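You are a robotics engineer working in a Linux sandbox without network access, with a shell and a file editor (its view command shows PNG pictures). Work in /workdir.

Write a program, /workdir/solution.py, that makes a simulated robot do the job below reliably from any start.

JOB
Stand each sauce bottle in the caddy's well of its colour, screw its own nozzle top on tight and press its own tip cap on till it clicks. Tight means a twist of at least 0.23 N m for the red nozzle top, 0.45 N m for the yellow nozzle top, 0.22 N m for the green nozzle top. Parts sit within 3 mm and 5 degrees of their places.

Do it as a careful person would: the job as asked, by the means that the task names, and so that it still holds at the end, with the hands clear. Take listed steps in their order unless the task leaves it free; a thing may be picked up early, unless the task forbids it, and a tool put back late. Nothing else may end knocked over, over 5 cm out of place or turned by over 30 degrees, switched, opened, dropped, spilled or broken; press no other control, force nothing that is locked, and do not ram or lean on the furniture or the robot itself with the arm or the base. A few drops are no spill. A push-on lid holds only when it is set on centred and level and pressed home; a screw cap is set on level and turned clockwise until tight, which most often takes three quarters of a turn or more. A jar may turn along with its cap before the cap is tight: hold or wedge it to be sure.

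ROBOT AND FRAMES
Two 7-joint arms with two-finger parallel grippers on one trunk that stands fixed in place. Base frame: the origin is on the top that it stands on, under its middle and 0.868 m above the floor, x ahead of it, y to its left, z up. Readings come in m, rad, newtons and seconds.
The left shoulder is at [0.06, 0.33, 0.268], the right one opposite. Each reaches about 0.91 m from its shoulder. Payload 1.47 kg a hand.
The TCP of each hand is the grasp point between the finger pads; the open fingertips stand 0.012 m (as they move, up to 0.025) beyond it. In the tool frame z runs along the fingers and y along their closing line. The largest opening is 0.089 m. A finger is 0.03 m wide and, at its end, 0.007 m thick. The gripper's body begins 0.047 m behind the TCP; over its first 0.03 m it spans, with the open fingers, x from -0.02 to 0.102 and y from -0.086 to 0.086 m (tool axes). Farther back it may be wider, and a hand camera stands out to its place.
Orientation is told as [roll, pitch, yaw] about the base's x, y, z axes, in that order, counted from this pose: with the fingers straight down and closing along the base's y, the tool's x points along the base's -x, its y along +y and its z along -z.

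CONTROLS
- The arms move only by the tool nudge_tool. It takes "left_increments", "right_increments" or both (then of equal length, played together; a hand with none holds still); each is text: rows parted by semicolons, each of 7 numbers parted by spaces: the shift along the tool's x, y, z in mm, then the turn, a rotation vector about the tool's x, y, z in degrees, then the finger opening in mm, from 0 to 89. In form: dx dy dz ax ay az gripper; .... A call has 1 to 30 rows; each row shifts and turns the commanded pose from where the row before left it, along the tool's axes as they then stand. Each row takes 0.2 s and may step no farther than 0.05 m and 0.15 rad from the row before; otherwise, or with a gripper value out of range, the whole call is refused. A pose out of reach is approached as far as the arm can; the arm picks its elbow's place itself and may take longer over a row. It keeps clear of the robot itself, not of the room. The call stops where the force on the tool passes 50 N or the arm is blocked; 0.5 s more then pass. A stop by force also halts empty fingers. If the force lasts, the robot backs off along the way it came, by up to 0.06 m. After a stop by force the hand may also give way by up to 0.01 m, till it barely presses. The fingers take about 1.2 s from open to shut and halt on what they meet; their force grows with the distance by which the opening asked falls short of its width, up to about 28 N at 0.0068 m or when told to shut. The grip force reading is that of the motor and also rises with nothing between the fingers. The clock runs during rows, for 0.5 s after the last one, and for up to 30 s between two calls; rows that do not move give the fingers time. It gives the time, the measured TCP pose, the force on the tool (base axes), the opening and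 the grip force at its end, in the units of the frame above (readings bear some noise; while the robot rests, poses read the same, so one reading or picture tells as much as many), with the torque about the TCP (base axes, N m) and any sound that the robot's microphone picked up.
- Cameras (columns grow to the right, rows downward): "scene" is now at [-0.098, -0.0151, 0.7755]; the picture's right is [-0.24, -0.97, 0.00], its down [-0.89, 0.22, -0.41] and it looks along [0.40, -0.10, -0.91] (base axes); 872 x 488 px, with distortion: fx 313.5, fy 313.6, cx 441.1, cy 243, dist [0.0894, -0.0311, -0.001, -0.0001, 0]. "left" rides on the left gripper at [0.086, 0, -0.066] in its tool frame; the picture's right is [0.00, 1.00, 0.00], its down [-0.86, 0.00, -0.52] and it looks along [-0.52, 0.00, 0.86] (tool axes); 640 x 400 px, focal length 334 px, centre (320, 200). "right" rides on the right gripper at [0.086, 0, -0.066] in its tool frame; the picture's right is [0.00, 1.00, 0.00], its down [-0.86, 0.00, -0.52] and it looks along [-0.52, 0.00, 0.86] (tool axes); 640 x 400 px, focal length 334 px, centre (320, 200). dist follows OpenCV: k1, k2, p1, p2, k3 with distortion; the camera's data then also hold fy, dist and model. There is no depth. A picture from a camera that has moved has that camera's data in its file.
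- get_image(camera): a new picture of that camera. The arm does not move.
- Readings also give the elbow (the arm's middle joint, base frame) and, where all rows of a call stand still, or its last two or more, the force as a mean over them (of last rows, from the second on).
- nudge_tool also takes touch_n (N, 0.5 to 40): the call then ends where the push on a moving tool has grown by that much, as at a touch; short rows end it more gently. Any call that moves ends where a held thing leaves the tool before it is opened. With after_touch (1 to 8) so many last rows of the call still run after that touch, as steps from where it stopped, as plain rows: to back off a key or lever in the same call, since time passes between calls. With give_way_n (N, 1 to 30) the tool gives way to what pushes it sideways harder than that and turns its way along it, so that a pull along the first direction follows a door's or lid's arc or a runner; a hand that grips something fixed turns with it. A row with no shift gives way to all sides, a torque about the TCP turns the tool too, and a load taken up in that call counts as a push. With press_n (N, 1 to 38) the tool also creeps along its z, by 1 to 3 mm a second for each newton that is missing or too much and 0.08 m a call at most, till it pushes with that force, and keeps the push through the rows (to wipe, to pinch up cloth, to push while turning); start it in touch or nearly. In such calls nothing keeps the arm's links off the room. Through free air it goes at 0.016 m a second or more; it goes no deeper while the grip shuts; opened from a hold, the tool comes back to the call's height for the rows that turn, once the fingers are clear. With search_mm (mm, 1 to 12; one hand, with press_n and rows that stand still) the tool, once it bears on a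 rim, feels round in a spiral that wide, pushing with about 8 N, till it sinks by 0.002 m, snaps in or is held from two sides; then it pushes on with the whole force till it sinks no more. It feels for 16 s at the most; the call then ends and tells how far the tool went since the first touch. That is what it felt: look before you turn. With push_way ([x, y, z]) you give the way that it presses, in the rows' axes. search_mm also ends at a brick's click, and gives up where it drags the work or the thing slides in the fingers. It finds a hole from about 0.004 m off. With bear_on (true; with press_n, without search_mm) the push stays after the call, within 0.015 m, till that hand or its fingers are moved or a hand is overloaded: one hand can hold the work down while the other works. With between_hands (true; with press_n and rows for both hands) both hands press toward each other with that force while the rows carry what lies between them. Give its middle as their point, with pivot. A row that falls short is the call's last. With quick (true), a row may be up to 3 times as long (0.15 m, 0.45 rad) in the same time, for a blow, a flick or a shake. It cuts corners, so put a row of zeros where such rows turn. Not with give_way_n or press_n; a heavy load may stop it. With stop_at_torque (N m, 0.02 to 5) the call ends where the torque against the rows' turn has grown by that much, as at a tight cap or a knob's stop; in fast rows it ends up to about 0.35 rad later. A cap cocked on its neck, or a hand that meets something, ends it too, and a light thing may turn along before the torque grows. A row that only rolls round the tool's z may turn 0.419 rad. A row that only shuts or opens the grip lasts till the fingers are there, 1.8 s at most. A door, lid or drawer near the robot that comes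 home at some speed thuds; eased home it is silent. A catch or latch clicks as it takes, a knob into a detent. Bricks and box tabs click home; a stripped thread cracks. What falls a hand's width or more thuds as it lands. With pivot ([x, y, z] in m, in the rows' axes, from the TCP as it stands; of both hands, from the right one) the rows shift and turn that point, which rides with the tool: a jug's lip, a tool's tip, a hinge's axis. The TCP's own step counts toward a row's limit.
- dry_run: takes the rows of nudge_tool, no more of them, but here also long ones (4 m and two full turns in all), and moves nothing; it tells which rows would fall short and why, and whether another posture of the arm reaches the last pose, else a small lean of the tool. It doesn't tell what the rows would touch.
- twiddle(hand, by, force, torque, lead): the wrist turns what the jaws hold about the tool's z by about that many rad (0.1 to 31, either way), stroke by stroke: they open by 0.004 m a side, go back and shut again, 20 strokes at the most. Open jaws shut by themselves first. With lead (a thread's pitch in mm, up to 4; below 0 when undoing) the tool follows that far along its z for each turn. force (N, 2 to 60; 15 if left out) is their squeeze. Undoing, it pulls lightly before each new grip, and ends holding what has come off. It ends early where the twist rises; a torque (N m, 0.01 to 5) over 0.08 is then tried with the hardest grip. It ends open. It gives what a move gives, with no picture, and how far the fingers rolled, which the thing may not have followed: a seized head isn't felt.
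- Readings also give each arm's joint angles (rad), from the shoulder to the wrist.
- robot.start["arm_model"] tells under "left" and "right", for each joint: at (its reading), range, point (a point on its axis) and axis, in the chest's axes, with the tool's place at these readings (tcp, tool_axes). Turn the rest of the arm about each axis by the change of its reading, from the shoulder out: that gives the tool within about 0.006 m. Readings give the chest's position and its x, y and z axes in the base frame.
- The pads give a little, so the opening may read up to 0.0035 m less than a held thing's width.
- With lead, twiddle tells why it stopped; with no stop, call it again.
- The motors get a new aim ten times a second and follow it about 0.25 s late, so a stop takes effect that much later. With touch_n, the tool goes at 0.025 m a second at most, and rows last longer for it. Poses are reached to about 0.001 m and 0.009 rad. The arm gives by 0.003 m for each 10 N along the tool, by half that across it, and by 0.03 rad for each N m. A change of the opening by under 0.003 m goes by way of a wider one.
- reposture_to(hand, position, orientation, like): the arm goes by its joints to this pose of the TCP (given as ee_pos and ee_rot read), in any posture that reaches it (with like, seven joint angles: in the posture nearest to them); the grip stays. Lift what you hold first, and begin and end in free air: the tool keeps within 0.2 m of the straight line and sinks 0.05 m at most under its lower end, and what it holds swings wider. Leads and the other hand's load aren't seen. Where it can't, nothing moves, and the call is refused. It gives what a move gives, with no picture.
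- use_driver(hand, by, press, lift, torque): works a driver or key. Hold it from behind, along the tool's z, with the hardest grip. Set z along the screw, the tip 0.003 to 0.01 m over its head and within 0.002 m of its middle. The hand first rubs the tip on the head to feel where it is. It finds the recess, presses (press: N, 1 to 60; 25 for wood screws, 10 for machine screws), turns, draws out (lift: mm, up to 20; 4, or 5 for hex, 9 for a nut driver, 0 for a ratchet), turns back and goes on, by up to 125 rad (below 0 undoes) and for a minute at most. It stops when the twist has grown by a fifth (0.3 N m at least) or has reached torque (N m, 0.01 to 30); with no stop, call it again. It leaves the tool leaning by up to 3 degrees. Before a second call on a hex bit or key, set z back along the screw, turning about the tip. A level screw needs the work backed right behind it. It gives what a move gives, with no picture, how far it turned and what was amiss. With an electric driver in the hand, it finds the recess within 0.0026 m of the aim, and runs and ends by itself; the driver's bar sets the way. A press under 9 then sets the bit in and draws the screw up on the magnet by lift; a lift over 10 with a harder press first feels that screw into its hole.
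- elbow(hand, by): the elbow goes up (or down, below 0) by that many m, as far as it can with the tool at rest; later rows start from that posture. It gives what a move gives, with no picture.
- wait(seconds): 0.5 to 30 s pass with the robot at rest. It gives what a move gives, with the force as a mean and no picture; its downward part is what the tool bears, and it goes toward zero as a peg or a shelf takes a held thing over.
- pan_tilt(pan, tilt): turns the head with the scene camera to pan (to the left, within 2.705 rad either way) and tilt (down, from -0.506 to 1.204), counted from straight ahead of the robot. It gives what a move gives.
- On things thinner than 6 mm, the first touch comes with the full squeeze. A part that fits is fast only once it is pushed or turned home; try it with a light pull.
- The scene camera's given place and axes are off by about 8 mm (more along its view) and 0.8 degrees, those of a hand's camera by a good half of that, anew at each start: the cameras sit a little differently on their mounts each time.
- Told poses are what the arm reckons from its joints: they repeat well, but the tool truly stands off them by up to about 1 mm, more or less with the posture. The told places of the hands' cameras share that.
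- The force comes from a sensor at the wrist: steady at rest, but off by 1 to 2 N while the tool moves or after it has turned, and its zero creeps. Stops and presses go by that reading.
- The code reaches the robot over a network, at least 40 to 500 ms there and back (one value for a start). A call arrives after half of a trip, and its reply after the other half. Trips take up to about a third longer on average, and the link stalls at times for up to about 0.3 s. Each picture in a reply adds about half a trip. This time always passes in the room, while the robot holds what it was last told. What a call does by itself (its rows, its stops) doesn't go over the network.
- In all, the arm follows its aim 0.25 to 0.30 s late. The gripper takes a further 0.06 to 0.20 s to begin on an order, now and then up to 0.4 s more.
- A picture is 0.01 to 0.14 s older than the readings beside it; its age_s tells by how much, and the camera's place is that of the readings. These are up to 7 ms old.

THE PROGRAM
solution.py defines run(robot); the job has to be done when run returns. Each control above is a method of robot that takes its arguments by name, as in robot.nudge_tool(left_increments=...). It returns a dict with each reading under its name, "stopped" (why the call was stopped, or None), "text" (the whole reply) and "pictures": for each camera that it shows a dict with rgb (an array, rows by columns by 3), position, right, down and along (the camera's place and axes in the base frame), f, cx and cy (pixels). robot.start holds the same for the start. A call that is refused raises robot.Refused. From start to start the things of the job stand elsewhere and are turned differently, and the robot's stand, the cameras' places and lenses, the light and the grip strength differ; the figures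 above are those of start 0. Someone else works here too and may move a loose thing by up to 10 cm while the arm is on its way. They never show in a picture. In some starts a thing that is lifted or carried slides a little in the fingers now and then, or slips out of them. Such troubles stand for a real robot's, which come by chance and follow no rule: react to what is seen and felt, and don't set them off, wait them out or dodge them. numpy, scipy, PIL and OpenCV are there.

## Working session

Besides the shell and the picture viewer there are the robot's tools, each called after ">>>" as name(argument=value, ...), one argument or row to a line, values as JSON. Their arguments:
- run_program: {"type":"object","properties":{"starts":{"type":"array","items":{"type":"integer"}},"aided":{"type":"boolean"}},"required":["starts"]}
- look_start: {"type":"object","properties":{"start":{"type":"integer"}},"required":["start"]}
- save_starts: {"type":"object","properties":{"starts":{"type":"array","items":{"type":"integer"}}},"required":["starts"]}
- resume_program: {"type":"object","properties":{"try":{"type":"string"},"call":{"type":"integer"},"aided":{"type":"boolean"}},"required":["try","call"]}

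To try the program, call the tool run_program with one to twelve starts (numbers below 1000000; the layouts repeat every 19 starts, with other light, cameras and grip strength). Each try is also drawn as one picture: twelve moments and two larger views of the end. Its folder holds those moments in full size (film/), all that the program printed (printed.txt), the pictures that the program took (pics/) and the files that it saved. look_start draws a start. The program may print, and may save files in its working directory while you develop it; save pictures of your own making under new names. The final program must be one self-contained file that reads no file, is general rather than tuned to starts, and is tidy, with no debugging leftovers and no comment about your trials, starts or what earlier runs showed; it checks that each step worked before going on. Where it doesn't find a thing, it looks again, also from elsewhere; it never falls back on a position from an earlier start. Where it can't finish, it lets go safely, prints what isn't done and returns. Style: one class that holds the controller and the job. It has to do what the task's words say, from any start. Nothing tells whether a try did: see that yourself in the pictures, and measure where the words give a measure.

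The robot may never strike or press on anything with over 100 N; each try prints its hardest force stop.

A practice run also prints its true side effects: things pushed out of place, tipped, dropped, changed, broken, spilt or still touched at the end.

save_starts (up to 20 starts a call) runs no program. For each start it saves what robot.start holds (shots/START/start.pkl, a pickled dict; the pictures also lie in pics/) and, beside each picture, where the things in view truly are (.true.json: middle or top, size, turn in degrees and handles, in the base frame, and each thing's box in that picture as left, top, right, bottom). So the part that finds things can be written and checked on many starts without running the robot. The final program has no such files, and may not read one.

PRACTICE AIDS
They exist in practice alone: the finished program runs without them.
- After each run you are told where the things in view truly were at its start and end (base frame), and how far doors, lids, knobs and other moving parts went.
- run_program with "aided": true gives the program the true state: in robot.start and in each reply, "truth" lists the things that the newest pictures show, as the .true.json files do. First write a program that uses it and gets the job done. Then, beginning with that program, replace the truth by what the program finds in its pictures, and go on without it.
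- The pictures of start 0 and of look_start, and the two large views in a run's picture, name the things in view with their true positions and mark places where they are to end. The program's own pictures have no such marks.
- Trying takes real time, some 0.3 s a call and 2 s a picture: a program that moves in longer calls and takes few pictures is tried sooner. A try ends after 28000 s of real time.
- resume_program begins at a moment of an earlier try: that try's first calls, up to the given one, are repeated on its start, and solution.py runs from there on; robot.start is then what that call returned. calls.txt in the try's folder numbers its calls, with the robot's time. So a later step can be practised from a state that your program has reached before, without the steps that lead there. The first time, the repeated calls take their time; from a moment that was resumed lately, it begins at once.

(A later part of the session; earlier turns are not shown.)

```bash
cd /workdir && sed -n 420,860p src/job.py
```

```text
        turn = Rotation.from_matrix(here[:3, :3].T @ goal[:3, :3]).as_rotvec()
        count = int(max(length(shift) / step, length(turn) / 0.13)) + 1
        steps = [np.r_[shift @ spin(turn * i / count), turn] / count for i in range(count)]
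        if touch:
            return bool(self.nudge(hand, steps, touch_n=touch))
        stopped = self.nudge(hand, steps + [np.zeros(6)])
        if stopped:
            raise RuntimeError(stopped)
        return False

    def shift(self, hand, by, **options):
        return self.glide(hand, shifted(self.tool(hand), by), **options)

    def settle(self, hand, goal):
        """Goes to a pose and corrects until the foot of the load, or else the TCP, is exactly in place."""
        point = self.load[hand].foot[None] if self.load[hand] else np.zeros((1, 3))

        def error():
            return (moved(goal, point) - moved(self.tool(hand), point))[0]

        if length(error()) > 0.002 or np.abs(goal - self.tool(hand)).max() > 0.015:
            self.glide(hand, goal)
        for _ in range(3):
            if length(error() * (1, 1, 0.5)) > 0.0008:
                self.shift(hand, 0.7 * error())
        if length(error()) > 0.0025:
            raise RuntimeError("the arm fell short of its aim")

    def rise(self, hand, level=TRANSIT_HEIGHT + 0.02):
        """Lifts the hand straight up until it and its load are above the level."""
        gripper = self.hand_balls(self.width(hand), self.load[hand])
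        for _ in range(3):
            goal = self.hovering(self.tool(hand), gripper, level)
            if goal[2, 3] - self.tool(hand)[2, 3] < 0.008:
                return
            self.glide(hand, goal)

    def travel(self, hand, goal):
        """Takes the arm to a posture, above everything on the table."""
        self.rise(hand)
        route = self.route(hand, goal)
        if route is None:
            raise RuntimeError(f"no free way for the {hand} arm")
        for stop in route:
            start = self.joints(hand)
            count = int((np.abs(stop - start) / (1.2, 0.8, 1.2, 1, 1.2, 1.2, 2.5)).max()) + 1
            for q in np.linspace(start, stop, count + 1)[1:]:
                tool = self.tool_at(hand, q)[0]
                angles = Rotation.from_matrix(tool[:3, :3] @ DOWNWARD).as_euler("xyz")
                stopped = self.command("reposture_to", hand=hand, position=tool[:3, 3].tolist(),
                                       orientation=angles.tolist(), like=q.tolist())
                if stopped:
                    raise RuntimeError(stopped)

    def hover(self, hand, ways):
        """Goes to the upper end of the best of the ways down that can be got to, and returns that way."""
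        load, failure, tried = self.load[hand], "there is no room for the hand", []
        for way in ways:
            if len(tried) < 4 and all(np.abs(way.q - q).max() > 0.5 for q in tried):
                tried.append(way.q)
                try:
                    if np.abs(way.q - self.joints(hand)).max() > 0.02:
                        self.travel(hand, way.q)
                    return way
                except RuntimeError as trouble:
                    if self.load[hand] is not load:
                        raise
                    failure = str(trouble)
        raise RuntimeError(failure)

    def park(self, hand):
        """Takes an empty hand up and out to its own side."""
        arm = self.arms[hand]
        azimuth = 1.1 * arm.side
        goal = pose(arm.shoulder + (0.4 * np.cos(azimuth), 0.4 * np.sin(azimuth), 0.08), facing(azimuth + np.pi))
        if length(goal[:3, 3] - self.tool(hand)[:3, 3]) > 0.05:
            seed = np.array([[azimuth * arm.axes[0, 2], -0.2, 0, 2.1, 0, 1.2, 0]])
            self.travel(hand, self.solve(hand, goal[None], seed, 30)[0][0])

    # ---------------------------------------------------------------- pictures

    def snap(self, camera):
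        self.command("wait", seconds=0.5)
        return self.digest(camera, self.robot.get_image(camera=camera)["pictures"][camera])

    def digest(self, camera, picture):
        """Turns a picture into a view: its camera, its colour masks and their edges."""
        lens = np.array([[picture["f"], 0, picture["cx"] - 0.5],
                         [0, picture.get("fy", picture["f"]), picture["cy"] - 0.5], [0, 0, 1]])
        image = picture["rgb"].astype(np.float32) / 255
        if "dist" in picture:
            image = cv2.undistort(image, lens, np.array(picture["dist"], float))
        image = cv2.GaussianBlur(image, (0, 0), 0.7)
        for tolerance in (0.3, 0.12):  # white balance on what is nearly grey
            pixels = image[::4, ::4].reshape(-1, 3)
            value = pixels.max(1)
            grey = pixels[(np.ptp(pixels, axis=1) < tolerance * value) & (value > 0.25) & (value < 0.95)]
            if len(grey) > 200:
                image = image / np.median(grey / grey.mean(1, keepdims=True), 0)
        hue, saturation, value = cv2.split(cv2.cvtColor(image, cv2.COLOR_RGB2HSV))
        hue = np.where(hue > 270, hue - 360, hue)
        axes = Rotation.from_matrix(np.c_[picture["right"], picture["down"], picture["along"]]).as_matrix()
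        view = Record(camera=camera, lens=lens, told=pose(picture["position"], axes), size=hue.shape,
                      masks={}, edges={}, edge_distance={}, grain=self.grain(image),
                      wood=((hue > 22) & (hue < 39) & (saturation > 0.25) & (saturation < 0.6)).astype(np.uint8))
        for colour, (low, high, least, weights) in COLOURS.items():
            mask = ((hue > low) & (hue < high) & (saturation > least) & (saturation * value > 0.05)).astype(np.uint8)
            edges = self.edges(mask, image @ np.float32(weights))
            blank = np.ones(view.size, np.uint8)
            blank[tuple(np.rint(edges[:, ::-1]).astype(int).T)] = 0
            view.masks[colour], view.edges[colour] = mask, edges
            view.edge_distance[colour] = cv2.distanceTransform(blank, cv2.DIST_L2, 3)
        return view

    @staticmethod
    def grain(image):
        """Two maps that tell for each pixel how clear an edge lies there and, as twice its angle, which way."""
        down, right = np.gradient(cv2.GaussianBlur(np.sqrt(image), (0, 0), 0.6), axis=(0, 1))
        parts = np.array([right ** 2 - down ** 2, 2 * right * down]).sum(3)
        strength = np.sqrt(np.hypot(*parts))
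        peak = cv2.dilate(strength, np.ones((5, 5))) + 1e-6
        return parts / peak / (peak + FLOOR)

    @staticmethod
    def edges(mask, strength):
        """The mask's outline to a fraction of a pixel: where the colour's strength is halfway down."""
        contours = [c[:, 0] for c in cv2.findContours(mask, cv2.RETR_LIST, cv2.CHAIN_APPROX_NONE)[0] if len(c) > 10]
        points = np.vstack(contours + [np.zeros((0, 2), int)])
        points = points[((points > 3) & (points < np.subtract(mask.shape[::-1], 4))).all(1)]
        slopes = np.dstack(np.gradient(cv2.GaussianBlur(mask.astype(np.float32), (0, 0), 1.5))[::-1])
        outward = -slopes[points[:, 1], points[:, 0]]
        outward /= length(outward)[:, None] + 1e-9
        samples = points[:, None] + np.arange(-2.75, 3.5, 0.5)[:, None] * outward[:, None]
        profiles = map_coordinates(strength, [samples[..., 1], samples[..., 0]], order=1)
        inside, outside = profiles[:, :3].max(1), profiles[:, -3:].min(1)
        shares = (profiles - outside[:, None]) / np.maximum(inside - outside, 1e-3)[:, None]
        offsets = shares.clip(0, 1).sum(1) / 2 - 3
        return (points + offsets[:, None] * outward)[(inside - outside > 0.04) & (np.abs(offsets) < 2.5)]

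    def eye(self, view):
        return view.told @ self.mounts.get(view.camera, np.eye(4))

    def project(self, view, points):
        """Pixels of points, and whether each lies in the picture."""
        eye = self.eye(view)
        local = (points - eye[:3, 3]) @ eye[:3, :3] @ view.lens.T
        pixels = local[..., :2] / np.maximum(local[..., 2:], 0.01)
        inside = ((pixels > 4) & (pixels < np.subtract(view.size[::-1], 5))).all(-1)
        return pixels, inside & (local[..., 2] > 0.01)

    def rays(self, view, pixels, eye=None):
        eye = self.eye(view) if eye is None else eye
        rays = np.c_[pixels, np.ones(len(pixels))] @ np.linalg.inv(view.lens).T @ eye[:3, :3].T
        return eye[:3, 3], rays / length(rays)[:, None]

    def on_level(self, view, pixels, height, eye=None):
        """Where pixels lie on a level plane."""
        origin, rays = self.rays(view, pixels, eye)
        return origin + rays * ((height - origin[2]) / np.minimum(rays[:, 2:], -1e-3))

    def overhead(self, view, mask, height):
        """A mask as a map of a level plane, as far as the view of it is steep."""
        cells = np.dstack(np.indices(MAP_SIZE)) * MAP_CELL + MAP_CORNER
        pixels, inside = self.project(view, np.dstack([cells, np.full(MAP_SIZE, height)]))
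        steep = length(cells - view.told[:2, 3]) < 1.3 * (view.told[2, 3] - height)
        return cv2.remap(mask.astype(np.float32), pixels.astype(np.float32), None, cv2.INTER_LINEAR) * (inside & steep)

    def uncertainty(self, view, point):
        """How far off a place that is taken from this view may be."""
        distance = length(point - view.told[:3, 3])
        if view.camera in self.mounts:
            return 0.006 * distance ** 2 / max(view.told[2, 3] - point[2], 0.05)
        return 0.008 + 0.016 * distance if view.camera == "scene" else 0.005 + 0.012 * distance

    # ---------------------------------------------------------------- finding the parts

    @staticmethod
    def model_shape(kind):
        """A part's sizes, and a table of signed distances from it by radius and height."""
        outline = np.array(OUTLINES[kind]) / 1000
        radius, height = outline.max(0)
        polygon = np.float32(np.vstack([outline, outline[::-1] * (-1, 1)]) * 1000)
        table = [[-cv2.pointPolygonTest(polygon, (1000 * r, 1000 * h), True) / 1000
                  for h in np.arange(-SHAPE_MARGIN, height + SHAPE_MARGIN, SHAPE_CELL)]
                 for r in np.arange(0, radius + SHAPE_MARGIN, SHAPE_CELL)]
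        return Record(outline=outline, rims=outline[list(RIMS[kind])], radius=radius, height=height, table=np.array(table))

    def circles(self, part):
        """Points round the part at each corner of its outline."""
        across = np.linalg.svd(part.axis[None])[2][1:]
        outline = self.shapes[part.kind].outline
        ring = np.c_[np.cos(YAWS), np.sin(YAWS)] @ across
        return part.foot + outline[:, 1, None, None] * part.axis + outline[:, 0, None, None] * ring

    def silhouette(self, view, parts):
        mask = np.zeros(view.size, np.uint8)
        for part in parts:
            pixels = self.project(view, self.circles(part))[0].clip(-3000, 3000)
            for pair in zip(pixels, pixels[1:]):
                cv2.fillConvexPoly(mask, cv2.convexHull(np.int32(16 * np.vstack(pair))), 1, shift=4)
        return mask

    def in_view(self, view, part):
        return self.project(view, self.circles(part))[1].mean()

    def agreement(self, view, parts):
        """From 0 to 1, how well the picture bears out these parts of one colour, as far as it takes them in."""
        mask, colour = self.silhouette(view, parts), parts[0].colour
        outline = (mask - cv2.erode(mask, np.ones((3, 3))))[5:-5, 5:-5] > 0
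        if outline.sum() < 12:
            return 0.0
        along_edges = (view.edge_distance[colour][5:-5, 5:-5][outline] < 2.2).mean()
        filled = (cv2.dilate(view.masks[colour], np.ones((3, 3)))[mask > 0]).mean()
        return min(along_edges, filled / 0.9)

    def misses(self, part, origin, rays):
        """The angle by which each ray passes the part; negative where it cuts through it."""
        shape = self.shapes[part.kind]
        depths = rays @ (part.foot + part.axis * shape.height / 2 - origin)
        span = shape.height / 2 + shape.radius
        for _ in range(3):
            tried = depths[:, None] + np.linspace(-span, span, 21)
            offsets = origin - part.foot + tried[..., None] * rays[:, None]
            along = offsets @ part.axis
            across = np.sqrt(np.maximum((offsets ** 2).sum(2) - along ** 2, 0))
            gaps = map_coordinates(shape.table, np.array([across, along + SHAPE_MARGIN]) / SHAPE_CELL,
                                   order=1, mode="nearest")
            depths = tried[np.arange(len(rays)), gaps.argmin(1)]
            span /= 10
        return gaps.min(1) / np.maximum(depths, 0.02)

    def fit(self, parts, views, motions):
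        """Copies of parts of one colour, moved so that their joint outline lies on the edges in the views.
        Each motion is a shift and a turn about the foot, of the size to expect, for all parts or for each."""
        motions = np.broadcast_to(np.reshape(motions, (len(motions), -1, 6)), (len(motions), len(parts), 6))

        def displaced(x):
            return [Record(kind=part.kind, colour=part.colour, foot=part.foot + step[:3], axis=spin(step[3:]) @ part.axis)
                    for part, step in zip(parts, np.tensordot(x, motions, 1))]

        def offsets(some, view, pixels):
            origin, rays = self.rays(view, pixels)
            return view.lens[0, 0] * np.min([self.misses(part, origin, rays) for part in some], 0) + EDGE_LOSS

        chosen, widest = [], 3.0
        for view in views:
            gate = 3 + view.lens[0, 0] * length(motions[..., :3]).max() / length(parts[-1].foot - view.told[:3, 3])
            mask, pixels = self.silhouette(view, parts), view.edges[parts[0].colour]
            apart = cv2.distanceTransform(mask, cv2.DIST_L2, 3) + cv2.distanceTransform(1 - mask, cv2.DIST_L2, 3)
            pixels = pixels[apart[tuple(np.rint(pixels[:, ::-1]).astype(int).T)] < 1.5 * gate]
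            if len(pixels) >= 10:
                chosen.append((view, pixels[::1 + len(pixels) // 250]))
                widest = max(widest, gate)
        if not chosen:
            return displaced(np.zeros(len(motions)))
        return displaced(adjust(lambda x: np.hstack([offsets(displaced(x), *pair) for pair in chosen]),
                                np.ones(len(motions)), np.r_[np.geomspace(widest, 1, 7), 1, 1]))

    def guesses(self, view, part, blob):
        """Places on the table at which the part might have made this blob of pixels."""
        shape = self.shapes[part.kind]
        centre, height = blob.mean(0, keepdims=True), 0.4 * shape.height
        guess = Record(kind=part.kind, colour=part.colour, axis=UP, foot=self.on_level(view, centre, height)[0] * (1, 1, 0))
        if min(length(guess.foot - arm.shoulder) for arm in self.arms.values()) > 0.9:
            return []
        for _ in range(2):
            drawn = np.argwhere(self.silhouette(view, [guess]))[:, ::-1]
            if not 0.45 < len(blob) / (len(drawn) + 1) < 1.6:
                return []
            guess.foot = guess.foot + np.subtract(*self.on_level(view, np.vstack([centre, drawn.mean(0)]), height))
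        return [guess] if self.caddy_distance(guess.foot) > 0 else []

    def sight(self, view, part):
        """Looks for a loose part in a view and takes its place from there where that is the better one.
        Tells whether it was seen."""
        def refined(guess):
            guess = self.fit([guess], [view], 0.005 * np.eye(6)[:2])[0]
            guess.score = self.agreement(view, [guess]) * min(1, self.in_view(view, guess) / 0.7)
            return guess

        found = None
        if part.foot is not None and self.in_view(view, part) > 0.3:
            found = refined(part)
        if not found or found.score < 0.75:
            count, labels, sizes, _ = cv2.connectedComponentsWithStats(view.masks[part.colour])
            for label in 1 + np.flatnonzero(sizes[1:, cv2.CC_STAT_AREA] > 20):
                blob = labels == label
                for guess in map(refined, self.guesses(view, part, np.argwhere(blob)[:, ::-1])):
                    drawn = self.silhouette(view, [guess]) > 0
                    guess.score = min(guess.score, (drawn & blob).sum() / (drawn | blob).sum() + 0.15)
                    plausible = part.foot is None or length(guess.foot - part.foot) < 0.15 or (
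                        not part.sure and guess.score > part.score)
                    if plausible and guess.score > max(0.8, found.score if found else 0):
                        found = guess
        if not found or found.score < 0.5:
            return False
        error = self.uncertainty(view, found.foot) / found.score ** 2
        same = part.foot is not None and length(found.foot - part.foot) < 2 * (error + part.error)
        if not same or error < 1.3 * part.error:
            part.foot, part.axis, part.error, part.score = found.foot, found.axis, error, found.score
        part.sure = same
        return True

    def notice(self, view):
        """Takes from a view what it shows of the wells, the board and the loose parts; returns those parts."""
        if self.main not in self.mounts:
            self.wells.update(self.rings(view))
        elif view.camera == self.main:
            wood = np.uint8(self.overhead(view, view.wood, 0.006) > 0.5)
            self.board |= cv2.morphologyEx(wood, cv2.MORPH_OPEN, np.ones((12, 12))) > 0
            if self.board.any():
                self.board_distance = distance_transform_edt(~self.board) * MAP_CELL
        too_small = "cap" if view.camera == "scene" else None
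        return [part for part in self.parts.values()
                if part.stage == "loose" and part.kind != too_small and self.sight(view, part)]

    def creases(self, part, eye):
        """Points on the rims and flanks of a part that are seen from a place, and the way each edge runs."""
        shape = self.shapes[part.kind]
        rise = (eye - part.foot) @ part.axis
        front = eye - part.foot - rise * part.axis
        distance = length(front)
        frame = np.array([front / distance, np.cross(part.axis, front / distance), part.axis])
        edges = []  # rows of radius, angle and height, and their changes along the edge
        for radius, height in shape.rims:
            edges += [(radius, angle, height, 0, 1, 0) for angle in np.arange(-np.pi, np.pi, 0.001 / radius)]
        for low, high in zip(shape.outline, shape.outline[1:]):
            widening, climb = high - low
            for radius, height in np.linspace(low, high, int(length(high - low) / 0.001) + 2)[1:-1]:
                cosine = (radius + widening / (climb + 1e-9) * (rise - height)) / distance
                if abs(cosine) < 1:
                    edges += [(radius, side * np.arccos(cosine), height, widening, 0, climb) for side in (-1, 1)]
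        radius, angle, height, outward, around, upward = np.transpose(edges)
        cos, sin = np.cos(angle), np.sin(angle)
        points = np.c_[radius * cos, radius * sin, height]
        ways = np.c_[outward * cos - around * sin, outward * sin + around * cos, upward]
        sights = points + np.linspace(0.01, 0.4, 20)[:, None, None] * ((distance, 0, rise) - points)
        gaps = map_coordinates(shape.table, np.array([length(sights[..., :2]), sights[..., 2] + SHAPE_MARGIN]) / SHAPE_CELL,
                               order=1, mode="nearest")
        seen = gaps.min(0) > -0.0003
        return part.foot + points[seen] @ frame, (ways / length(ways)[:, None])[seen] @ frame

    def contrast(self, view, points, ways):
        """From 0 to 1, how clearly the picture shows an edge through each point that runs the given way."""
        pixels, inside = self.project(view, points)
        along = self.project(view, points + 0.0005 * ways)[0] - pixels
        angles = 2 * bearing(along)
        cos, sin = (map_coordinates(part, [pixels[..., 1], pixels[..., 0]], order=1) for part in view.grain)
        return -(cos * np.cos(angles) + sin * np.sin(angles)) * inside

    def gauge(self, hand, view):
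        """Measures how the load lies between the fingers now: it may have slid or turned there."""
        load, tool = self.load[hand], self.tool(hand)
        pad = np.array([0, 0, 0.01])
        spread = np.array([0.005, 0.001, 0.006, 0.12])  # shifts along the tool's axes, turn about the closing line
        lie = Record(kind=load.part.kind, foot=load.foot, axis=load.axis)
        points, ways = self.creases(lie, (self.eye(view)[:3, 3] - tool[:3, 3]) @ tool[:3, :3])

        def motions(slides):
            turns = spin(slides[:, 3:] * spread[3] * (0, 1, 0))
            return pose(slides[:, :3] * spread[:3] + pad - turns @ pad, turns)

        def costs(slides, count):
            poses, few = tool @ motions(slides.T), slice(None, None, 1 + len(points) // count)
            contrasts = self.contrast(view, moved(poses, points[few]), ways[few] @ poses[:, :3, :3].transpose(0, 2, 1))
            return DOUBT * np.sqrt(length(slides[[0, 2, 3]].T)) - contrasts.mean(1)

        trials = self.random.normal(size=(9000, 4)).clip(-3, 3)
        trials[:500] *= (0.1, 1, 0.1, 0.1)
        best = differential_evolution(costs, [(-3.5, 3.5)] * 4, args=(250,), strategy="randtobest1bin", maxiter=70, tol=0,
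                                      init=trials[np.argsort(costs(trials.T, 70))[:100]], recombination=0.95,
                                      polish=False, vectorized=True, updating="deferred", seed=0)
        motion = motions(best.x[None])[0]
        load.foot, load.axis = moved(motion, load.foot[None])[0], motion[:3, :3] @ load.axis
        return -best.fun

    # ---------------------------------------------------------------- finding the caddy

    def rings(self, view):
        """The centres of the wells' coloured rings that a view shows."""
        radii = np.hypot(*np.mgrid[-21:22, -21:22]) * MAP_CELL
        bands = [np.abs(radii - RING_RADIUS - apart) < MAP_CELL for apart in (0, -0.007, 0.007)]
        kernel = np.float32(sum(sign * band / band.sum() for sign, band in zip((1, -1, -1), bands)))
        found = {}
        for colour, mask in view.masks.items():
            match = cv2.filter2D(self.overhead(view, mask, CADDY_HEIGHT), -1, kernel)
            if match.max() > 0.5:
                found[colour] = MAP_CORNER + MAP_CELL * np.array(np.unravel_index(match.argmax(), MAP_SIZE))
        return found

    def ring_offsets(self, view, pixels, centre, eye=None):
        """How far pixels lie from the nearer edge of a ring, in pixels."""
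        points = self.on_level(view, pixels, CADDY_HEIGHT, eye)
        apart = np.abs(length(points[:, :2] - centre) - RING_RADIUS) - RING_HALF_WIDTH
        return apart * view.lens[0, 0] / length(points - view.told[:3, 3])

    def ring_pixels(self, view, colour, centre):
        pixels = view.edges[colour]
        return pixels[np.abs(length(self.on_level(view, pixels, CADDY_HEIGHT)[:, :2] - centre) - RING_RADIUS) < 0.007]

    def calibrate(self, views):
        """Finds the wells and the main camera's true mount together, from views from several sides."""
        sightings = [(view, colour, centre) for view in views for colour, centre in self.rings(view).items()]
        centres = [[centre for _, seen, centre in sightings if seen == colour] for colour in COLOURS]
        if min(map(len, centres)) < 2 or len(sightings) < 7:
            raise RuntimeError("the wells were not seen from enough sides")
        wells = np.array([np.mean(some, 0) for some in centres])
        edges = [(view, self.ring_pixels(view, colour, centre), list(COLOURS).index(colour))
                 for view, colour, centre in sightings]

        def offsets(x):
            return np.hstack([self.ring_offsets(view, pixels, (wells + x[6:].reshape(3, 2))[index],
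                                                view.told @ pose(x[:3], spin(x[3:6]))) for view, pixels, index in edges])

        x = adjust(offsets, [0.005] * 3 + [0.01] * 3 + [0.005] * 6, np.geomspace(12, 0.7, 25))
        if np.median(np.abs(offsets(x))) > 0.7:
            raise RuntimeError("the views of the wells disagree")
        self.mounts[self.main] = pose(x[:3], spin(x[3:6]))
        self.wells = dict(zip(COLOURS, wells + x[6:].reshape(3, 2)))

    def track_caddy(self, views):
        """Follows the caddy, with all that stands in it, if it has moved."""
        def carried(points, x):
            return (points - middle) @ spin(x[2] * UP)[:2, :2].T + middle + x[:2]

        def carry(x):
            self.wells = {colour: carried(centre, x) for colour, centre in self.wells.items()}
            for part in self.parts.values():
                if part.stage in ("set", "home"):
                    part.foot = np.r_[carried(part.foot[:2], x), part.foot[2]]

        pairs = np.array([(self.wells[colour], centre) for colour, centre in self.rings(views[-1]).items()])
        if len(pairs) >= 2:
            middle, spans = pairs[:, 0].mean(0), pairs[-1] - pairs[0]
            if np.ptp(length(spans)) < 0.005 and length(pairs[:, 1] - pairs[:, 0]).max() > 0.004:
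                carry(np.r_[pairs[:, 1].mean(0) - middle, wrapped(bearing(spans[1]) - bearing(spans[0]))])
        middle = np.mean(list(self.wells.values()), 0)
        edges = [(view, self.ring_pixels(view, colour, centre), centre)
                 for view in views for colour, centre in self.wells.items()]

        def offsets(x):
```

```bash
cd /workdir && sed -n 860,1320p src/job.py; cat work/dev.py; cat work/build.sh
```

```text
        def offsets(x):
            return np.hstack([self.ring_offsets(view, pixels, carried(centre, x)) for view, pixels, centre in edges])

        x = adjust(offsets, (0.002, 0.002, 0.01), np.geomspace(4, 0.7, 8))
        if (np.abs(offsets(x)) < 1).sum() < 120:
            raise RuntimeError("the caddy is not where it was")
        carry(x)

    def stack(self, colour):
        """The parts that stand in a well, from the bottom up."""
        return [part for part in self.parts.values() if part.colour == colour and part.stage in ("set", "home")]

    def measure(self, colour, views):
        """Measures a well and what stands in it. The uppermost part may sit higher or lower than thought."""
        self.track_caddy(views)
        stack = self.stack(colour)
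        if stack:
            motions = np.zeros((4, len(stack), 6))
            motions[:3, :, :3] = np.diag([0.003, 0.003, 0.001])[:, None]
            motions[3, -1, 2] = 0.004 * (len(stack) > 1)
            fitted = self.fit(stack, views, motions)
            if max(self.agreement(view, fitted) for view in views) < 0.35:
                raise RuntimeError(f"the {self.name(stack[-1])} is not seen in its place")
            for part, seen in zip(stack, fitted):
                part.foot = seen.foot - UP * (fitted[0].foot[2] - SEAT["bottle"])

    # ---------------------------------------------------------------- looking round

    def view_from(self, hand, position, yaw, spread=0.3):
        """A view from about this place, with the hand pointing down."""
        goals = pose(np.array(position), facing(yaw + spread * np.linspace(-1, 1, 5)))
        self.park(HANDS[hand == "left"])
        self.hover(hand, self.descents(hand, goals, self.width(hand)))
        return self.snap(hand)

    def search(self, done, near=None):
        """Looks over the table from one place after another until `done` says so."""
        if not done():
            self.notice(self.snap("scene"))
        for turn in (np.pi, np.pi / 2, -np.pi / 2):
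            for hand in (self.main, self.helper):
                arm = self.arms[hand]
                stations = [(arm.shoulder + (reach * np.cos(angle), reach * np.sin(angle), 0.03), angle + turn)
                            for angle, reach in arm.side * np.array([(0, 0.33), (0.8, 0.38), (-0.8, 0.38), (1.5, 0.42),
                                                                     (-1.3, 0.45)]) * (1, arm.side)]
                if near is not None:
                    stations.sort(key=lambda station: length(station[0] - near))
                for position, yaw in stations:
                    if done():
                        return True
                    try:
                        self.notice(self.view_from(hand, position, yaw))
                    except RuntimeError:
                        continue
        return done()

    def survey(self):
        """Finds the caddy, calibrates the main hand's camera on its rings, and finds the parts."""
        for camera, picture in self.robot.start["pictures"].items():
            self.notice(self.digest(camera, picture))
        if not self.search(lambda: len(self.wells) == len(COLOURS)):
            raise RuntimeError("the caddy was not found")
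        middle = np.mean(list(self.wells.values()), 0)
        self.main, self.helper = sorted(HANDS, key=lambda hand: length(self.arms[hand].shoulder[:2] - middle))
        outward = bearing(middle - self.arms[self.main].shoulder[:2])
        views = []
        for turn, height in ((-2.1, 0.3), (-0.7, 0.23), (0.7, 0.23), (2.1, 0.3)):
            yaw = outward + np.pi + turn
            views.append(self.view_from(self.main, np.r_[middle + 0.04 * facing(yaw)[:2, 0], height], yaw, 0.2))
            self.notice(views[-1])
        self.calibrate(views)
        for view in views:
            self.notice(view)
        self.search(lambda: all(part.foot is not None and part.error < 0.008 for part in self.parts.values()))

    # ---------------------------------------------------------------- picking and placing

    @staticmethod
    def name(part):
        return f"{part.colour} {NAMES[part.kind]}"

    def room_for(self, part):
        """The opening with which the fingers go round a part."""
        return 2 * self.shapes[part.kind].radius + 0.02

    def grasps(self, part, leans):
        """Tool poses that pinch a part across its axis, with the fingertips clear of the table."""
        yaws, leans = (grid.ravel() for grid in np.meshgrid(YAWS, leans))
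        rotations = facing(yaws, leans)
        tip = fingertip(2 * self.shapes[part.kind].radius)
        positions = part.foot + PINCH[part.kind] * part.axis - rotations[:, :, 2] * (tip - 0.014)
        lowest = positions[:, 2] + rotations[:, 2, 2] * tip - 0.015 * np.abs(rotations[:, 2, 0])
        return pose(positions + np.maximum(0.003 - lowest, 0)[:, None] * UP, rotations)

    def ways_to(self, hand, part, leans):
        ways = self.descents(hand, self.grasps(part, leans), self.room_for(part), skip=[part])
        return sorted(ways, key=lambda way: way.cost + 1.5 * abs(way.goal[2, 0]))

    def placings(self, hand, foot, yaws=YAWS):
        """Tool poses that stand the load upright with its foot at a place."""
        load = self.load[hand]
        rotations = facing(yaws, np.arctan2(load.axis[0], -load.axis[2]))
        return pose(foot - rotations @ load.foot, rotations)

    def pick(self, hand, part, way):
        """Takes a loose part, if it is still where the way down leads. Tells whether it did."""
        planned = part.foot
        opening = self.room_for(part)
        gripper = self.hand_balls(opening)
        self.grip(hand, opening)
        above = self.hovering(way.goal, gripper, self.circles(part)[..., 2].max() + 0.012)
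        for stop in (None, above) if way.hover[2, 3] - above[2, 3] > 0.04 else (above,):
            if stop is not None:
                self.glide(hand, shifted(stop, part.foot - planned))
            view = self.snap(hand)
            if not any(part is seen for seen in self.notice(view)) and self.in_view(view, part) > 0.6:
                part.foot = None
            if part.foot is None or length(part.foot - planned) > 0.012:
                return False
            goal = shifted(way.goal, part.foot - planned)
            line = np.linspace(self.tool(hand), goal, 6)
            postures = self.solve(hand, line, np.linspace(self.joints(hand), way.low_q, 6), 8)[0]
            if self.clearance(hand, postures, gripper, skip=[part]).min() < -0.002:
                return False
        if length(shifted(above, part.foot - planned)[:2, 3] - self.tool(hand)[:2, 3]) > 0.002:
            self.glide(hand, shifted(above, part.foot - planned))
        if self.glide(hand, goal, step=0.005, touch=4) and self.tool(hand)[2, 3] > goal[2, 3] + 0.004:
            raise RuntimeError(f"the hand met something on its way down to the {self.name(part)}")
        self.settle(hand, goal)
        self.grip(hand, 0)
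        if not -0.005 < self.width(hand) - 2 * self.shapes[part.kind].radius < 0.003:
            self.grip(hand, opening)
            raise RuntimeError(f"the fingers did not close on the {self.name(part)}")
        tool = self.tool(hand)
        self.load[hand] = Record(part=part, foot=(part.foot - tool[:3, 3]) @ tool[:3, :3] * (1, 0, 1),
                                 axis=part.axis @ tool[:3, :3] * (1, 0, 1))
        part.stage, part.foot = "held", None
        self.rise(hand)
        return True

    def take(self, part, hands, leans, limit=np.inf):
        """Picks a loose part up with the first of the hands that has a way to it; returns that hand or None."""
        last = self.tool(self.main)[:3, 3]
        for _ in range(6):
            if not self.search(lambda: part.foot is not None, last):
                raise RuntimeError(f"the {self.name(part)} was not found")
            last = part.foot
            for hand in hands:
                self.park(HANDS[hand == "left"])
                self.rise(hand)
                ways = [way for way in self.ways_to(hand, part, leans) if way.effort < limit]
                if ways:
                    break
            else:
                return None
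            if self.pick(hand, part, self.hover(hand, ways)):
                return hand
        raise RuntimeError(f"the {self.name(part)} could not be picked up")

    def release(self, hand, stage):
        """Lets go of the load where it is and lifts the hand off it."""
        load, self.load[hand] = self.load[hand], None
        part = load.part
        part.stage, part.foot, part.axis = stage, moved(self.tool(hand), load.foot[None])[0], UP
        part.foot[2] *= stage != "loose"
        part.error = 0.003 if stage == "loose" else 0.001
        self.grip(hand, self.room_for(part))
        self.rise(hand, 0.21)

    def open_spots(self):
        """Open places on the table that are easy for the main hand, the best first."""
        shoulder, wells = self.arms[self.main].shoulder, np.array(list(self.wells.values()))
        spots = np.dstack(np.meshgrid(np.arange(shoulder[0], wells[:, 0].max() + 0.03, 0.015),
                                      shoulder[1] + np.arange(-0.4, 0.5, 0.015), 0)).reshape(-1, 3)
        room = [self.caddy_distance(spots) - 0.04, self.on_map(self.board_distance, spots) + 0.03,
                length(spots) - 0.1, length(spots[:, :2] - shoulder[:2]) - 0.18,
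                length(spots[:, :2] - self.arms[self.helper].shoulder[:2]) - 0.18]
        for part in self.parts.values():
            if part.foot is not None:
                margin = {"bottle": 0.07, "top": 0.02, "cap": 0.01}[part.kind]
                room.append(cdist(spots[:, :2], self.circles(part).mean(1)[:, :2]).min(1) - margin)
        merit = np.minimum(np.min(room, 0), 0.08) - 0.03 * length(spots - self.tool(self.main)[:3, 3])
        if any(load and load.part.kind == "bottle" for load in self.load.values()):
            merit -= 0.05 * (self.arms[self.helper].side * (spots[:, 1] - wells[:, 1].mean()) > 0)
        best = []
        for spot in spots[np.argsort(-merit)]:
            if len(best) < 8 and all(length(spot - other) > 0.06 for other in best):
                best.append(spot)
        return best

    def set_down(self, hand):
        """Stands the load on an open spot of the table."""
        part = self.load[hand].part
        self.rise(hand)
        for spot in self.open_spots():
            ways = self.descents(hand, self.placings(hand, spot), self.room_for(part))
            if not ways:
                continue
            self.hover(hand, ways)
            view = self.snap(hand)
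            self.gauge(hand, view)
            self.notice(view)
            if any(other.foot is not None and length(other.foot - spot) < 0.06 for other in self.parts.values()):
                continue
            goal = self.placings(hand, spot, bearing(-self.tool(hand)[:2, 1]) + np.pi / 2)
            self.glide(hand, shifted(goal, 0.02 * UP))
            if self.glide(hand, shifted(goal, -0.012 * UP), step=0.003, touch=3):
                self.release(hand, "loose")
                return
        raise RuntimeError(f"there is no place to set the {self.name(part)} down")

    def relay(self, part):
        """Stands a loose part where the main hand can take it from above."""
        hand = self.take(part, (self.main, self.helper), LEANS)
        if hand is None:
            raise RuntimeError(f"neither hand can get at the {self.name(part)}")
        self.set_down(hand)

    def awkward(self, order):
        """The first top or cap that will not be easy to take from above when its turn comes."""
        feet = [(part, part.foot) for part in self.parts.values()]
        try:
            for part in (self.parts[kind, colour] for colour in order for kind in OUTLINES):
                if part.kind != "bottle" and part.stage == "loose" and part.foot is not None:
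                    if not any(way.effort < EASY - 0.3 for way in self.ways_to(self.main, part, [0])):
                        return part
                part.foot = np.r_[self.wells[part.colour], SEAT[part.kind]]
            return None
        finally:
            for part, foot in feet:
                part.foot = foot

    # ---------------------------------------------------------------- the steps of the job

    def fetch(self, part):
        """Gets a part into the main hand; tops and caps have to be held from straight above."""
        if part.stage == "held":
            return
        leans, limit = (LEANS, np.inf) if part.kind == "bottle" else ([0], EASY)
        if not self.take(part, [self.main], leans, limit):
            self.relay(part)
            if not self.take(part, [self.main], leans):
                raise RuntimeError(f"the {self.name(part)} is hard to get at")

    def two_views(self, hand):
        """Views from here and from a quarter turn of the wrist; the hand ends as it was."""
        q = self.joints(hand)
        gripper = self.hand_balls(self.width(hand), self.load[hand])
        upright, views = self.tool(hand)[2, 2] < -0.98, []
        for turn in sorted((-1.4, 1.4), key=lambda turn: abs(q[6] + turn)) if upright else ():
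            sweep = np.linspace(q, q + turn * np.eye(7)[6], 8)
            if not views and abs(sweep[-1, 6]) < 2.9 and self.clearance(hand, sweep, gripper, TRANSIT_HEIGHT).min() > 0.005:
                self.travel(hand, sweep[-1])
                views.append(self.snap(hand))
                self.travel(hand, q)
        return views + [self.snap(hand)]

    def line_up(self, part, height, swing=0.0):
        """Brings the held part over its place, measures both, and returns the tool pose
        that puts its foot there at the given height."""
        hand, colour = self.main, part.colour

        def seat():
            stack = self.stack(colour)
            return np.r_[stack[-1].foot[:2] if stack else self.wells[colour], height]

        for _ in range(4):
            self.rise(hand)
            level = 0.2 if part.kind == "bottle" else 0.22
            way = self.hover(hand, self.descents(hand, self.placings(hand, seat()), self.room_for(part), level,
                                                 self.stack(colour), swing=swing))
            views = self.two_views(hand)
            self.gauge(hand, views[-1])
            self.measure(colour, views)
            goal = self.placings(hand, seat(), bearing(-way.goal[:2, 1]) + np.pi / 2)
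            if length(goal[:2, 3] - way.goal[:2, 3]) < 0.01 and goal[:3, 2] @ way.goal[:3, 2] > 0.99:
                return goal
        raise RuntimeError(f"the {self.name(part)} could not be lined up")

    def insert(self, goal, depth):
        """Lowers the load through the last `depth` to a touch; returns how far above the goal it is then."""
        hand = self.main
        self.settle(hand, shifted(goal, (depth + 0.012) * UP))
        self.shift(hand, -(depth + 0.016) * UP, step=0.002, touch=3)
        return self.tool(hand)[2, 3] - goal[2, 3]

    def stand_bottle(self, bottle):
        self.fetch(bottle)
        goal = self.line_up(bottle, SEAT["bottle"])
        if self.insert(goal, CADDY_HEIGHT - SEAT["bottle"]) > 0.015:
            raise RuntimeError(f"the {self.name(bottle)} did not go into its well")
        self.release(self.main, "home")
        bottle.foot[2] = SEAT["bottle"]

    def set_top(self, top):
        """Sets a top on its bottle's neck and starts the thread."""
        hand = self.main
        self.fetch(top)
        goal = self.line_up(top, THREAD_START, swing=1.2)
        self.insert(goal, 0.007)
        self.nudge(hand, [(0, 0, 0, 0, 0, 0.12)] * 10, press_n=7, stop_at_torque=0.15)
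        gap = self.tool(hand)[2, 3] - goal[2, 3]
        self.shift(hand, 0.003 * UP)
        if gap > 0.003:
            raise RuntimeError(f"the {self.name(top)} did not go onto the neck")
        self.release(hand, "set")

    def hold_bottle(self, colour):
        """Holds a bottle from the side with the helping hand, so that the main hand has room above it.
        Returns the main hand's ways down to the top, and how far it can turn there."""
        main, helper = self.main, self.helper
        bottle, top = self.stack(colour)
        self.rise(main, 0.38)
        axis = bottle.foot * (1, 1, 0)
        rotations = facing(*(grid.ravel() for grid in np.meshgrid(np.linspace(-np.pi, np.pi, 36, False), (1.48, 1.42))))
        holds = self.descents(helper, pose(axis + 0.104 * UP - 0.008 * rotations[:, :, 2], rotations), 0.074, 0.2,
                              [bottle, top])
        for swing in (1.5, 1.05):
            tried = []
            for hold in holds:
                if len(tried) < 8 and all(np.abs(hold.low_q - q).max() > 0.25 for q in tried):
                    tried.append(hold.low_q)
                    ways = self.descents(main, pose(axis + (top.foot[2] + 0.025) * UP, facing(YAWS)), 0.056, 0.23,
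                                         [bottle, top], hold.low_q, swing + 0.2)
                    if ways:
                        self.grip(helper, 0.074)
                        self.hover(helper, [hold])
                        self.glide(helper, shifted(hold.goal, 0.012 * UP))
                        self.glide(helper, hold.goal, step=0.004, touch=4)
                        self.settle(helper, hold.goal)
                        self.grip(helper, 0)
                        if abs(self.width(helper) - 2 * self.shapes["bottle"].radius + 0.001) > 0.004:
                            raise RuntimeError(f"the {self.name(bottle)} was not gripped")
                        return ways, swing
        raise RuntimeError(f"there is no room to hold the {self.name(bottle)}")

    def twist(self, hand):
        return self.now[hand + "_ft_torque"][2]

    def tighten(self, top):
        """Screws a top down stroke by stroke, and then tight in small steps, while its bottle is held."""
        hand, colour = self.main, top.colour
        wanted = 1.3 * TIGHT[colour] + 0.05
        ways, swing = self.hold_bottle(colour)
        way = self.hover(hand, ways)
        self.grip(hand, 0.056)
        self.measure(colour, [self.snap(hand)])
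        off_centre = np.r_[self.wells[colour] - self.stack(colour)[0].foot[:2], 0]
        if length(off_centre) > 0.0012:
            self.settle(self.helper, shifted(self.tool(self.helper), off_centre))
            self.measure(colour, [self.snap(hand)])
        start = pose(top.foot + 0.025 * UP, way.goal[:3, :3])
        self.glide(hand, shifted(start, 0.022 * UP))
        self.glide(hand, start, step=0.005, touch=4)
        self.settle(hand, start)
        unloaded, snug = self.twist(hand), False
        self.grip(hand, 0)
        for _ in range(int(22 / swing)):
            if abs(self.width(hand) - 2 * self.shapes["top"].radius + 0.001) > 0.004:
                raise RuntimeError(f"the {self.name(top)} was not gripped")

            def turned():
                return wrapped(bearing(start[:2, 0]) - bearing(self.tool(hand)[:2, 0]))

            if not snug:
                step = np.array([0, 0, THREAD_PITCH / (2 * np.pi), 0, 0, 1]) * 0.15
                snug = bool(self.nudge(hand, [step] * round(swing / 0.15), stop_at_torque=0.15))
            for _ in range(40 * snug):
                if self.twist(hand) - unloaded >= wanted or turned() > swing + 0.15:
                    break
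                self.nudge(hand, [(0, 0, 0, 0, 0, 0.035)])
            if self.twist(hand) - unloaded >= wanted:
                print(f"The {self.name(top)} took a twist of {self.twist(hand) - unloaded:.2f} N m.")
                return
            self.nudge(hand, [0.056] + [(0, 0, 0, 0, 0, -turned() / 5)] * 5 + [0])
        raise RuntimeError(f"the {self.name(top)} does not get tight")

    def screw_top(self, top):
        if top.stage != "set":
            self.set_top(top)
        try:
            self.tighten(top)
        finally:
            self.grip(self.main, 0.056)
            self.rise(self.main, 0.38)
            self.grip(self.helper, 0.074)
            self.rise(self.helper, 0.2)
            self.park(self.helper)
        top.stage, top.foot[2] = "home", SEAT["top"]

    def press_cap(self, cap):
        hand = self.main
        self.fetch(cap)
        goal = self.line_up(cap, SEAT["cap"])
        self.clicked = False
        unloaded = self.now[hand + "_force"][2]
        if self.insert(goal, 0.016) > 0.007:
            raise RuntimeError(f"the {self.name(cap)} did not go onto the spout")
        touched, pushed = self.tool(hand)[:3, 3], 0
        while not self.clicked and pushed < 0.016 and self.now[hand + "_force"][2] - unloaded < 21:
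            self.shift(hand, (touched - self.tool(hand)[:3, 3]) * (0.6, 0.6, 0) - 0.0015 * UP)
            pushed += 0.0015
        self.shift(hand, 0.8 * pushed * UP)
        if not self.clicked:
            raise RuntimeError(f"the {self.name(cap)} did not click")
        self.release(hand, "home")
        cap.foot[2] = SEAT["cap"]

    def clear_hands(self):
        """Puts down what is carried, opens the hands and takes them out of the way."""
        for hand in (self.main, self.helper):
            if self.load[hand]:
                self.set_down(hand)
            elif self.opening[hand] == 0:
                self.grip(hand, min(self.width(hand) + 0.02, FULL_OPENING))
            self.park(hand)

    def persist(self, step, *arguments, tries=5):
        """Tries a step until it works; tells whether it did."""
        for _ in range(tries):
            try:
                step(*arguments)
                return True
            except RuntimeError as trouble:
                print(f"Trouble: {trouble}.")
        return False

    def run(self):
        if self.persist(self.survey, tries=3):
            helper = self.arms[self.helper].shoulder[:2]
            order = sorted(COLOURS, key=lambda colour: -length(self.wells[colour] - helper))
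            for _ in range(6):
                part = self.awkward(order)
                if part is None or not self.persist(self.relay, part, tries=2):
                    break
            for colour in order:
                for kind, step in (("bottle", self.stand_bottle), ("top", self.screw_top), ("cap", self.press_cap)):
                    if not self.persist(step, self.parts[kind, colour]):
                        self.persist(self.clear_hands)
                        break
        self.persist(self.clear_hands)
        undone = [self.name(part) for part in self.parts.values() if part.stage != "home"]
        print("Not done: " + ", ".join(undone) + "." if undone else "All done.")


def run(robot):
    SauceBottleJob(robot).run()


# ================= DEV HARNESS (not part of the final program) =================
import pickle as _pk, time as _tm, traceback as _tb, builtins as _bi
_F=open('out.txt','w'); _SH=[]; _N=[0]; _TR={}; _T0=_tm.time()
np.set_printoptions(precision=4,suppress=True,linewidth=250)
def _P(*a): _bi.print(*a,file=_F,flush=True)
def print(*a): _P('#####',*a); _bi.print(*a)
def _truth(o):
    tr=o.get('truth') or []
    if isinstance(tr,dict): tr=tr.get('things',[])
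    return {t['name']:t for t in tr}
class _Rob:
    def __init__(s,r): s.r=r; s.start=r.start; s.Refused=r.Refused; s.job=None
    def __getattr__(s,n):
        def f(**k):
            _N[0]+=1
            try: o=getattr(s.r,n)(**k)
            except s.r.Refused as e: _P(f'  {_N[0]} {n} REFUSED {e} {k}'); raise
            if n=='get_image':
                tr=_truth(o); _TR.update(tr); c=k['camera']; p=dict(o['pictures'][c]); p.pop('rgb'); j=s.job
                _SH.append(dict(n=_N[0],camera=c,pic=p,truth=tr,now={a:b for a,b in j.now.items() if a not in('pictures','arm_model','truth','text')},stack=[x.name for x in _tb.extract_stack() if x.filename==__file__ and x.name not in('w','f')][3:],
                    load={h:l and (l.part.kind,l.part.colour,l.foot.copy(),l.axis.copy()) for h,l in j.load.items()},mounts=dict(j.mounts),wells=dict(j.wells),parts={a:dict(vars(b)) for a,b in j.parts.items()}))
                _P(f'  {_N[0]} pic {c}')
            elif n!='wait':
                h=k.get('hand') or ('left' if 'left_increments' in k else 'right'); rows=k.get(h+'_increments','')
                R=np.array([r.split() for r in rows.split(';')],float) if rows else None
                what=f'{len(R)}r {np.round(R[:,:6].sum(0),1).tolist()} g{R[-1,6]:.0f} '+' '.join(f'{a}={b}' for a,b in k.items() if 'incr' not in a) if rows else n[:6]+(f" dq={np.abs(np.array(k['like'])-o[h+'_joint angles']).max():.3f}" if 'like' in k else '')
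                ex=[l for l in o['text'].split('\n') if not l.startswith(('t:','left_','right_','chest','head','left joints','right joints','stopped','truth'))]
                _TR.update(_truth(o)); l=s.job.load[h]; t=l and _truth(o).get(s.job.name(l.part))
                if t:
                    T=pose(o[h+'_ee_pos'],Rotation.from_euler('xyz',o[h+'_ee_rot']).as_matrix()@DOWNWARD); ex.append(f"INHAND {np.round(1000*(np.array(t['centre'])-T[:3,3])@T[:3,:3]).astype(int).tolist()} tilt {t['tilt']}")
                _P(f"  {_N[0]} [{o['t']:.1f}|{_tm.time()-_T0:.0f}] {h[0]} {what} -> {o[h+'_ee_pos']} {o[h+'_ee_rot']} F{o[h+'_force']} T{o[h+'_ft_torque']} w{o[h+'_width']} q{np.round(o[h+'_joint angles'],2).tolist()}",('STOP '+o['stopped'][:130]) if o['stopped'] else '',*ex)
            return o
        return f
def _err(j,p):
    t=_TR.get(j.name(p))
    if p.foot is None or not t: return f'{j.name(p)}: {p.foot}'
    return f"{j.name(p)}: err {np.round(1000*(p.foot+p.axis*j.shapes[p.kind].height/2-t['centre']),1)} true {t['centre']} tilt {t['tilt']}"
def _wrap(name,after=None):
    g=getattr(SauceBottleJob,name)
    def w(j,*a,**k):
        lab=' '.join(j.name(x) if isinstance(x,Record) and hasattr(x,'kind') else x for x in a if isinstance(x,str) or hasattr(x,'kind'))
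        if after is None: _P(f'== {name} {lab} (call {_N[0]}, cpu {_tm.process_time():.0f})')
        r=g(j,*a,**k)
        if after: after(j,r,*a)
        return r
    setattr(SauceBottleJob,name,w)
for _n in 'survey relay take pick set_down stand_bottle set_top tighten hold_bottle press_cap line_up insert clear_hands'.split():
    if hasattr(SauceBottleJob,_n): _wrap(_n)
_wrap('notice',lambda j,r,v:_P('     seen',v.camera,'; '.join(f"{p.colour[0]}{p.kind[0]} {p.score:.2f} e{1000*p.error:.1f} "+(str(np.round(1000*(p.foot+p.axis*j.shapes[p.kind].height/2-_TR[j.name(p)]['centre'])).astype(int)) if j.name(p) in _TR else str(p.foot)) for p in r)))
_wrap('calibrate',lambda j,r,v:_P('     mount',j.mounts[j.main][:3,3],Rotation.from_matrix(j.mounts[j.main][:3,:3]).as_rotvec(),j.wells,_TR.get('bottle caddy',{}).get('centre')))
_wrap('measure',lambda j,r,c,v:_P('     measure well',j.wells[c],_TR.get('bottle caddy',{}).get('centre'),[_err(j,p) for p in j.stack(c)],[round(j.agreement(x,j.stack(c)),2) for x in v if j.stack(c)]))
def _g(j,r,h,v):
    l=j.load[h]; T=j.tool(h); p=Record(kind=l.part.kind,colour=l.part.colour,foot=moved(T,l.foot[None])[0],axis=T[:3,:3]@l.axis)
    _P('     gauge',np.round(1000*l.foot,2),f'pitch {np.degrees(np.arctan2(l.axis[0],-l.axis[2])):.1f} agree {j.agreement(v,[p]):.2f}',_err(j,p))
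_wrap('gauge',_g)
def run(robot):
    r=_Rob(robot); _TR.update(_truth(robot.start)); j=r.job=SauceBottleJob(r)
    try: j.run()
    except Exception: _P(_tb.format_exc()); _bi.print(_tb.format_exc()[-600:])
    finally: _pk.dump(_SH,open('shots.pkl','wb')); _P('cpu',_tm.process_time())
#!/bin/bash
cd /workdir && cat src/job.py work/dev.py > solution.py && python3 -m py_compile solution.py && echo built
```

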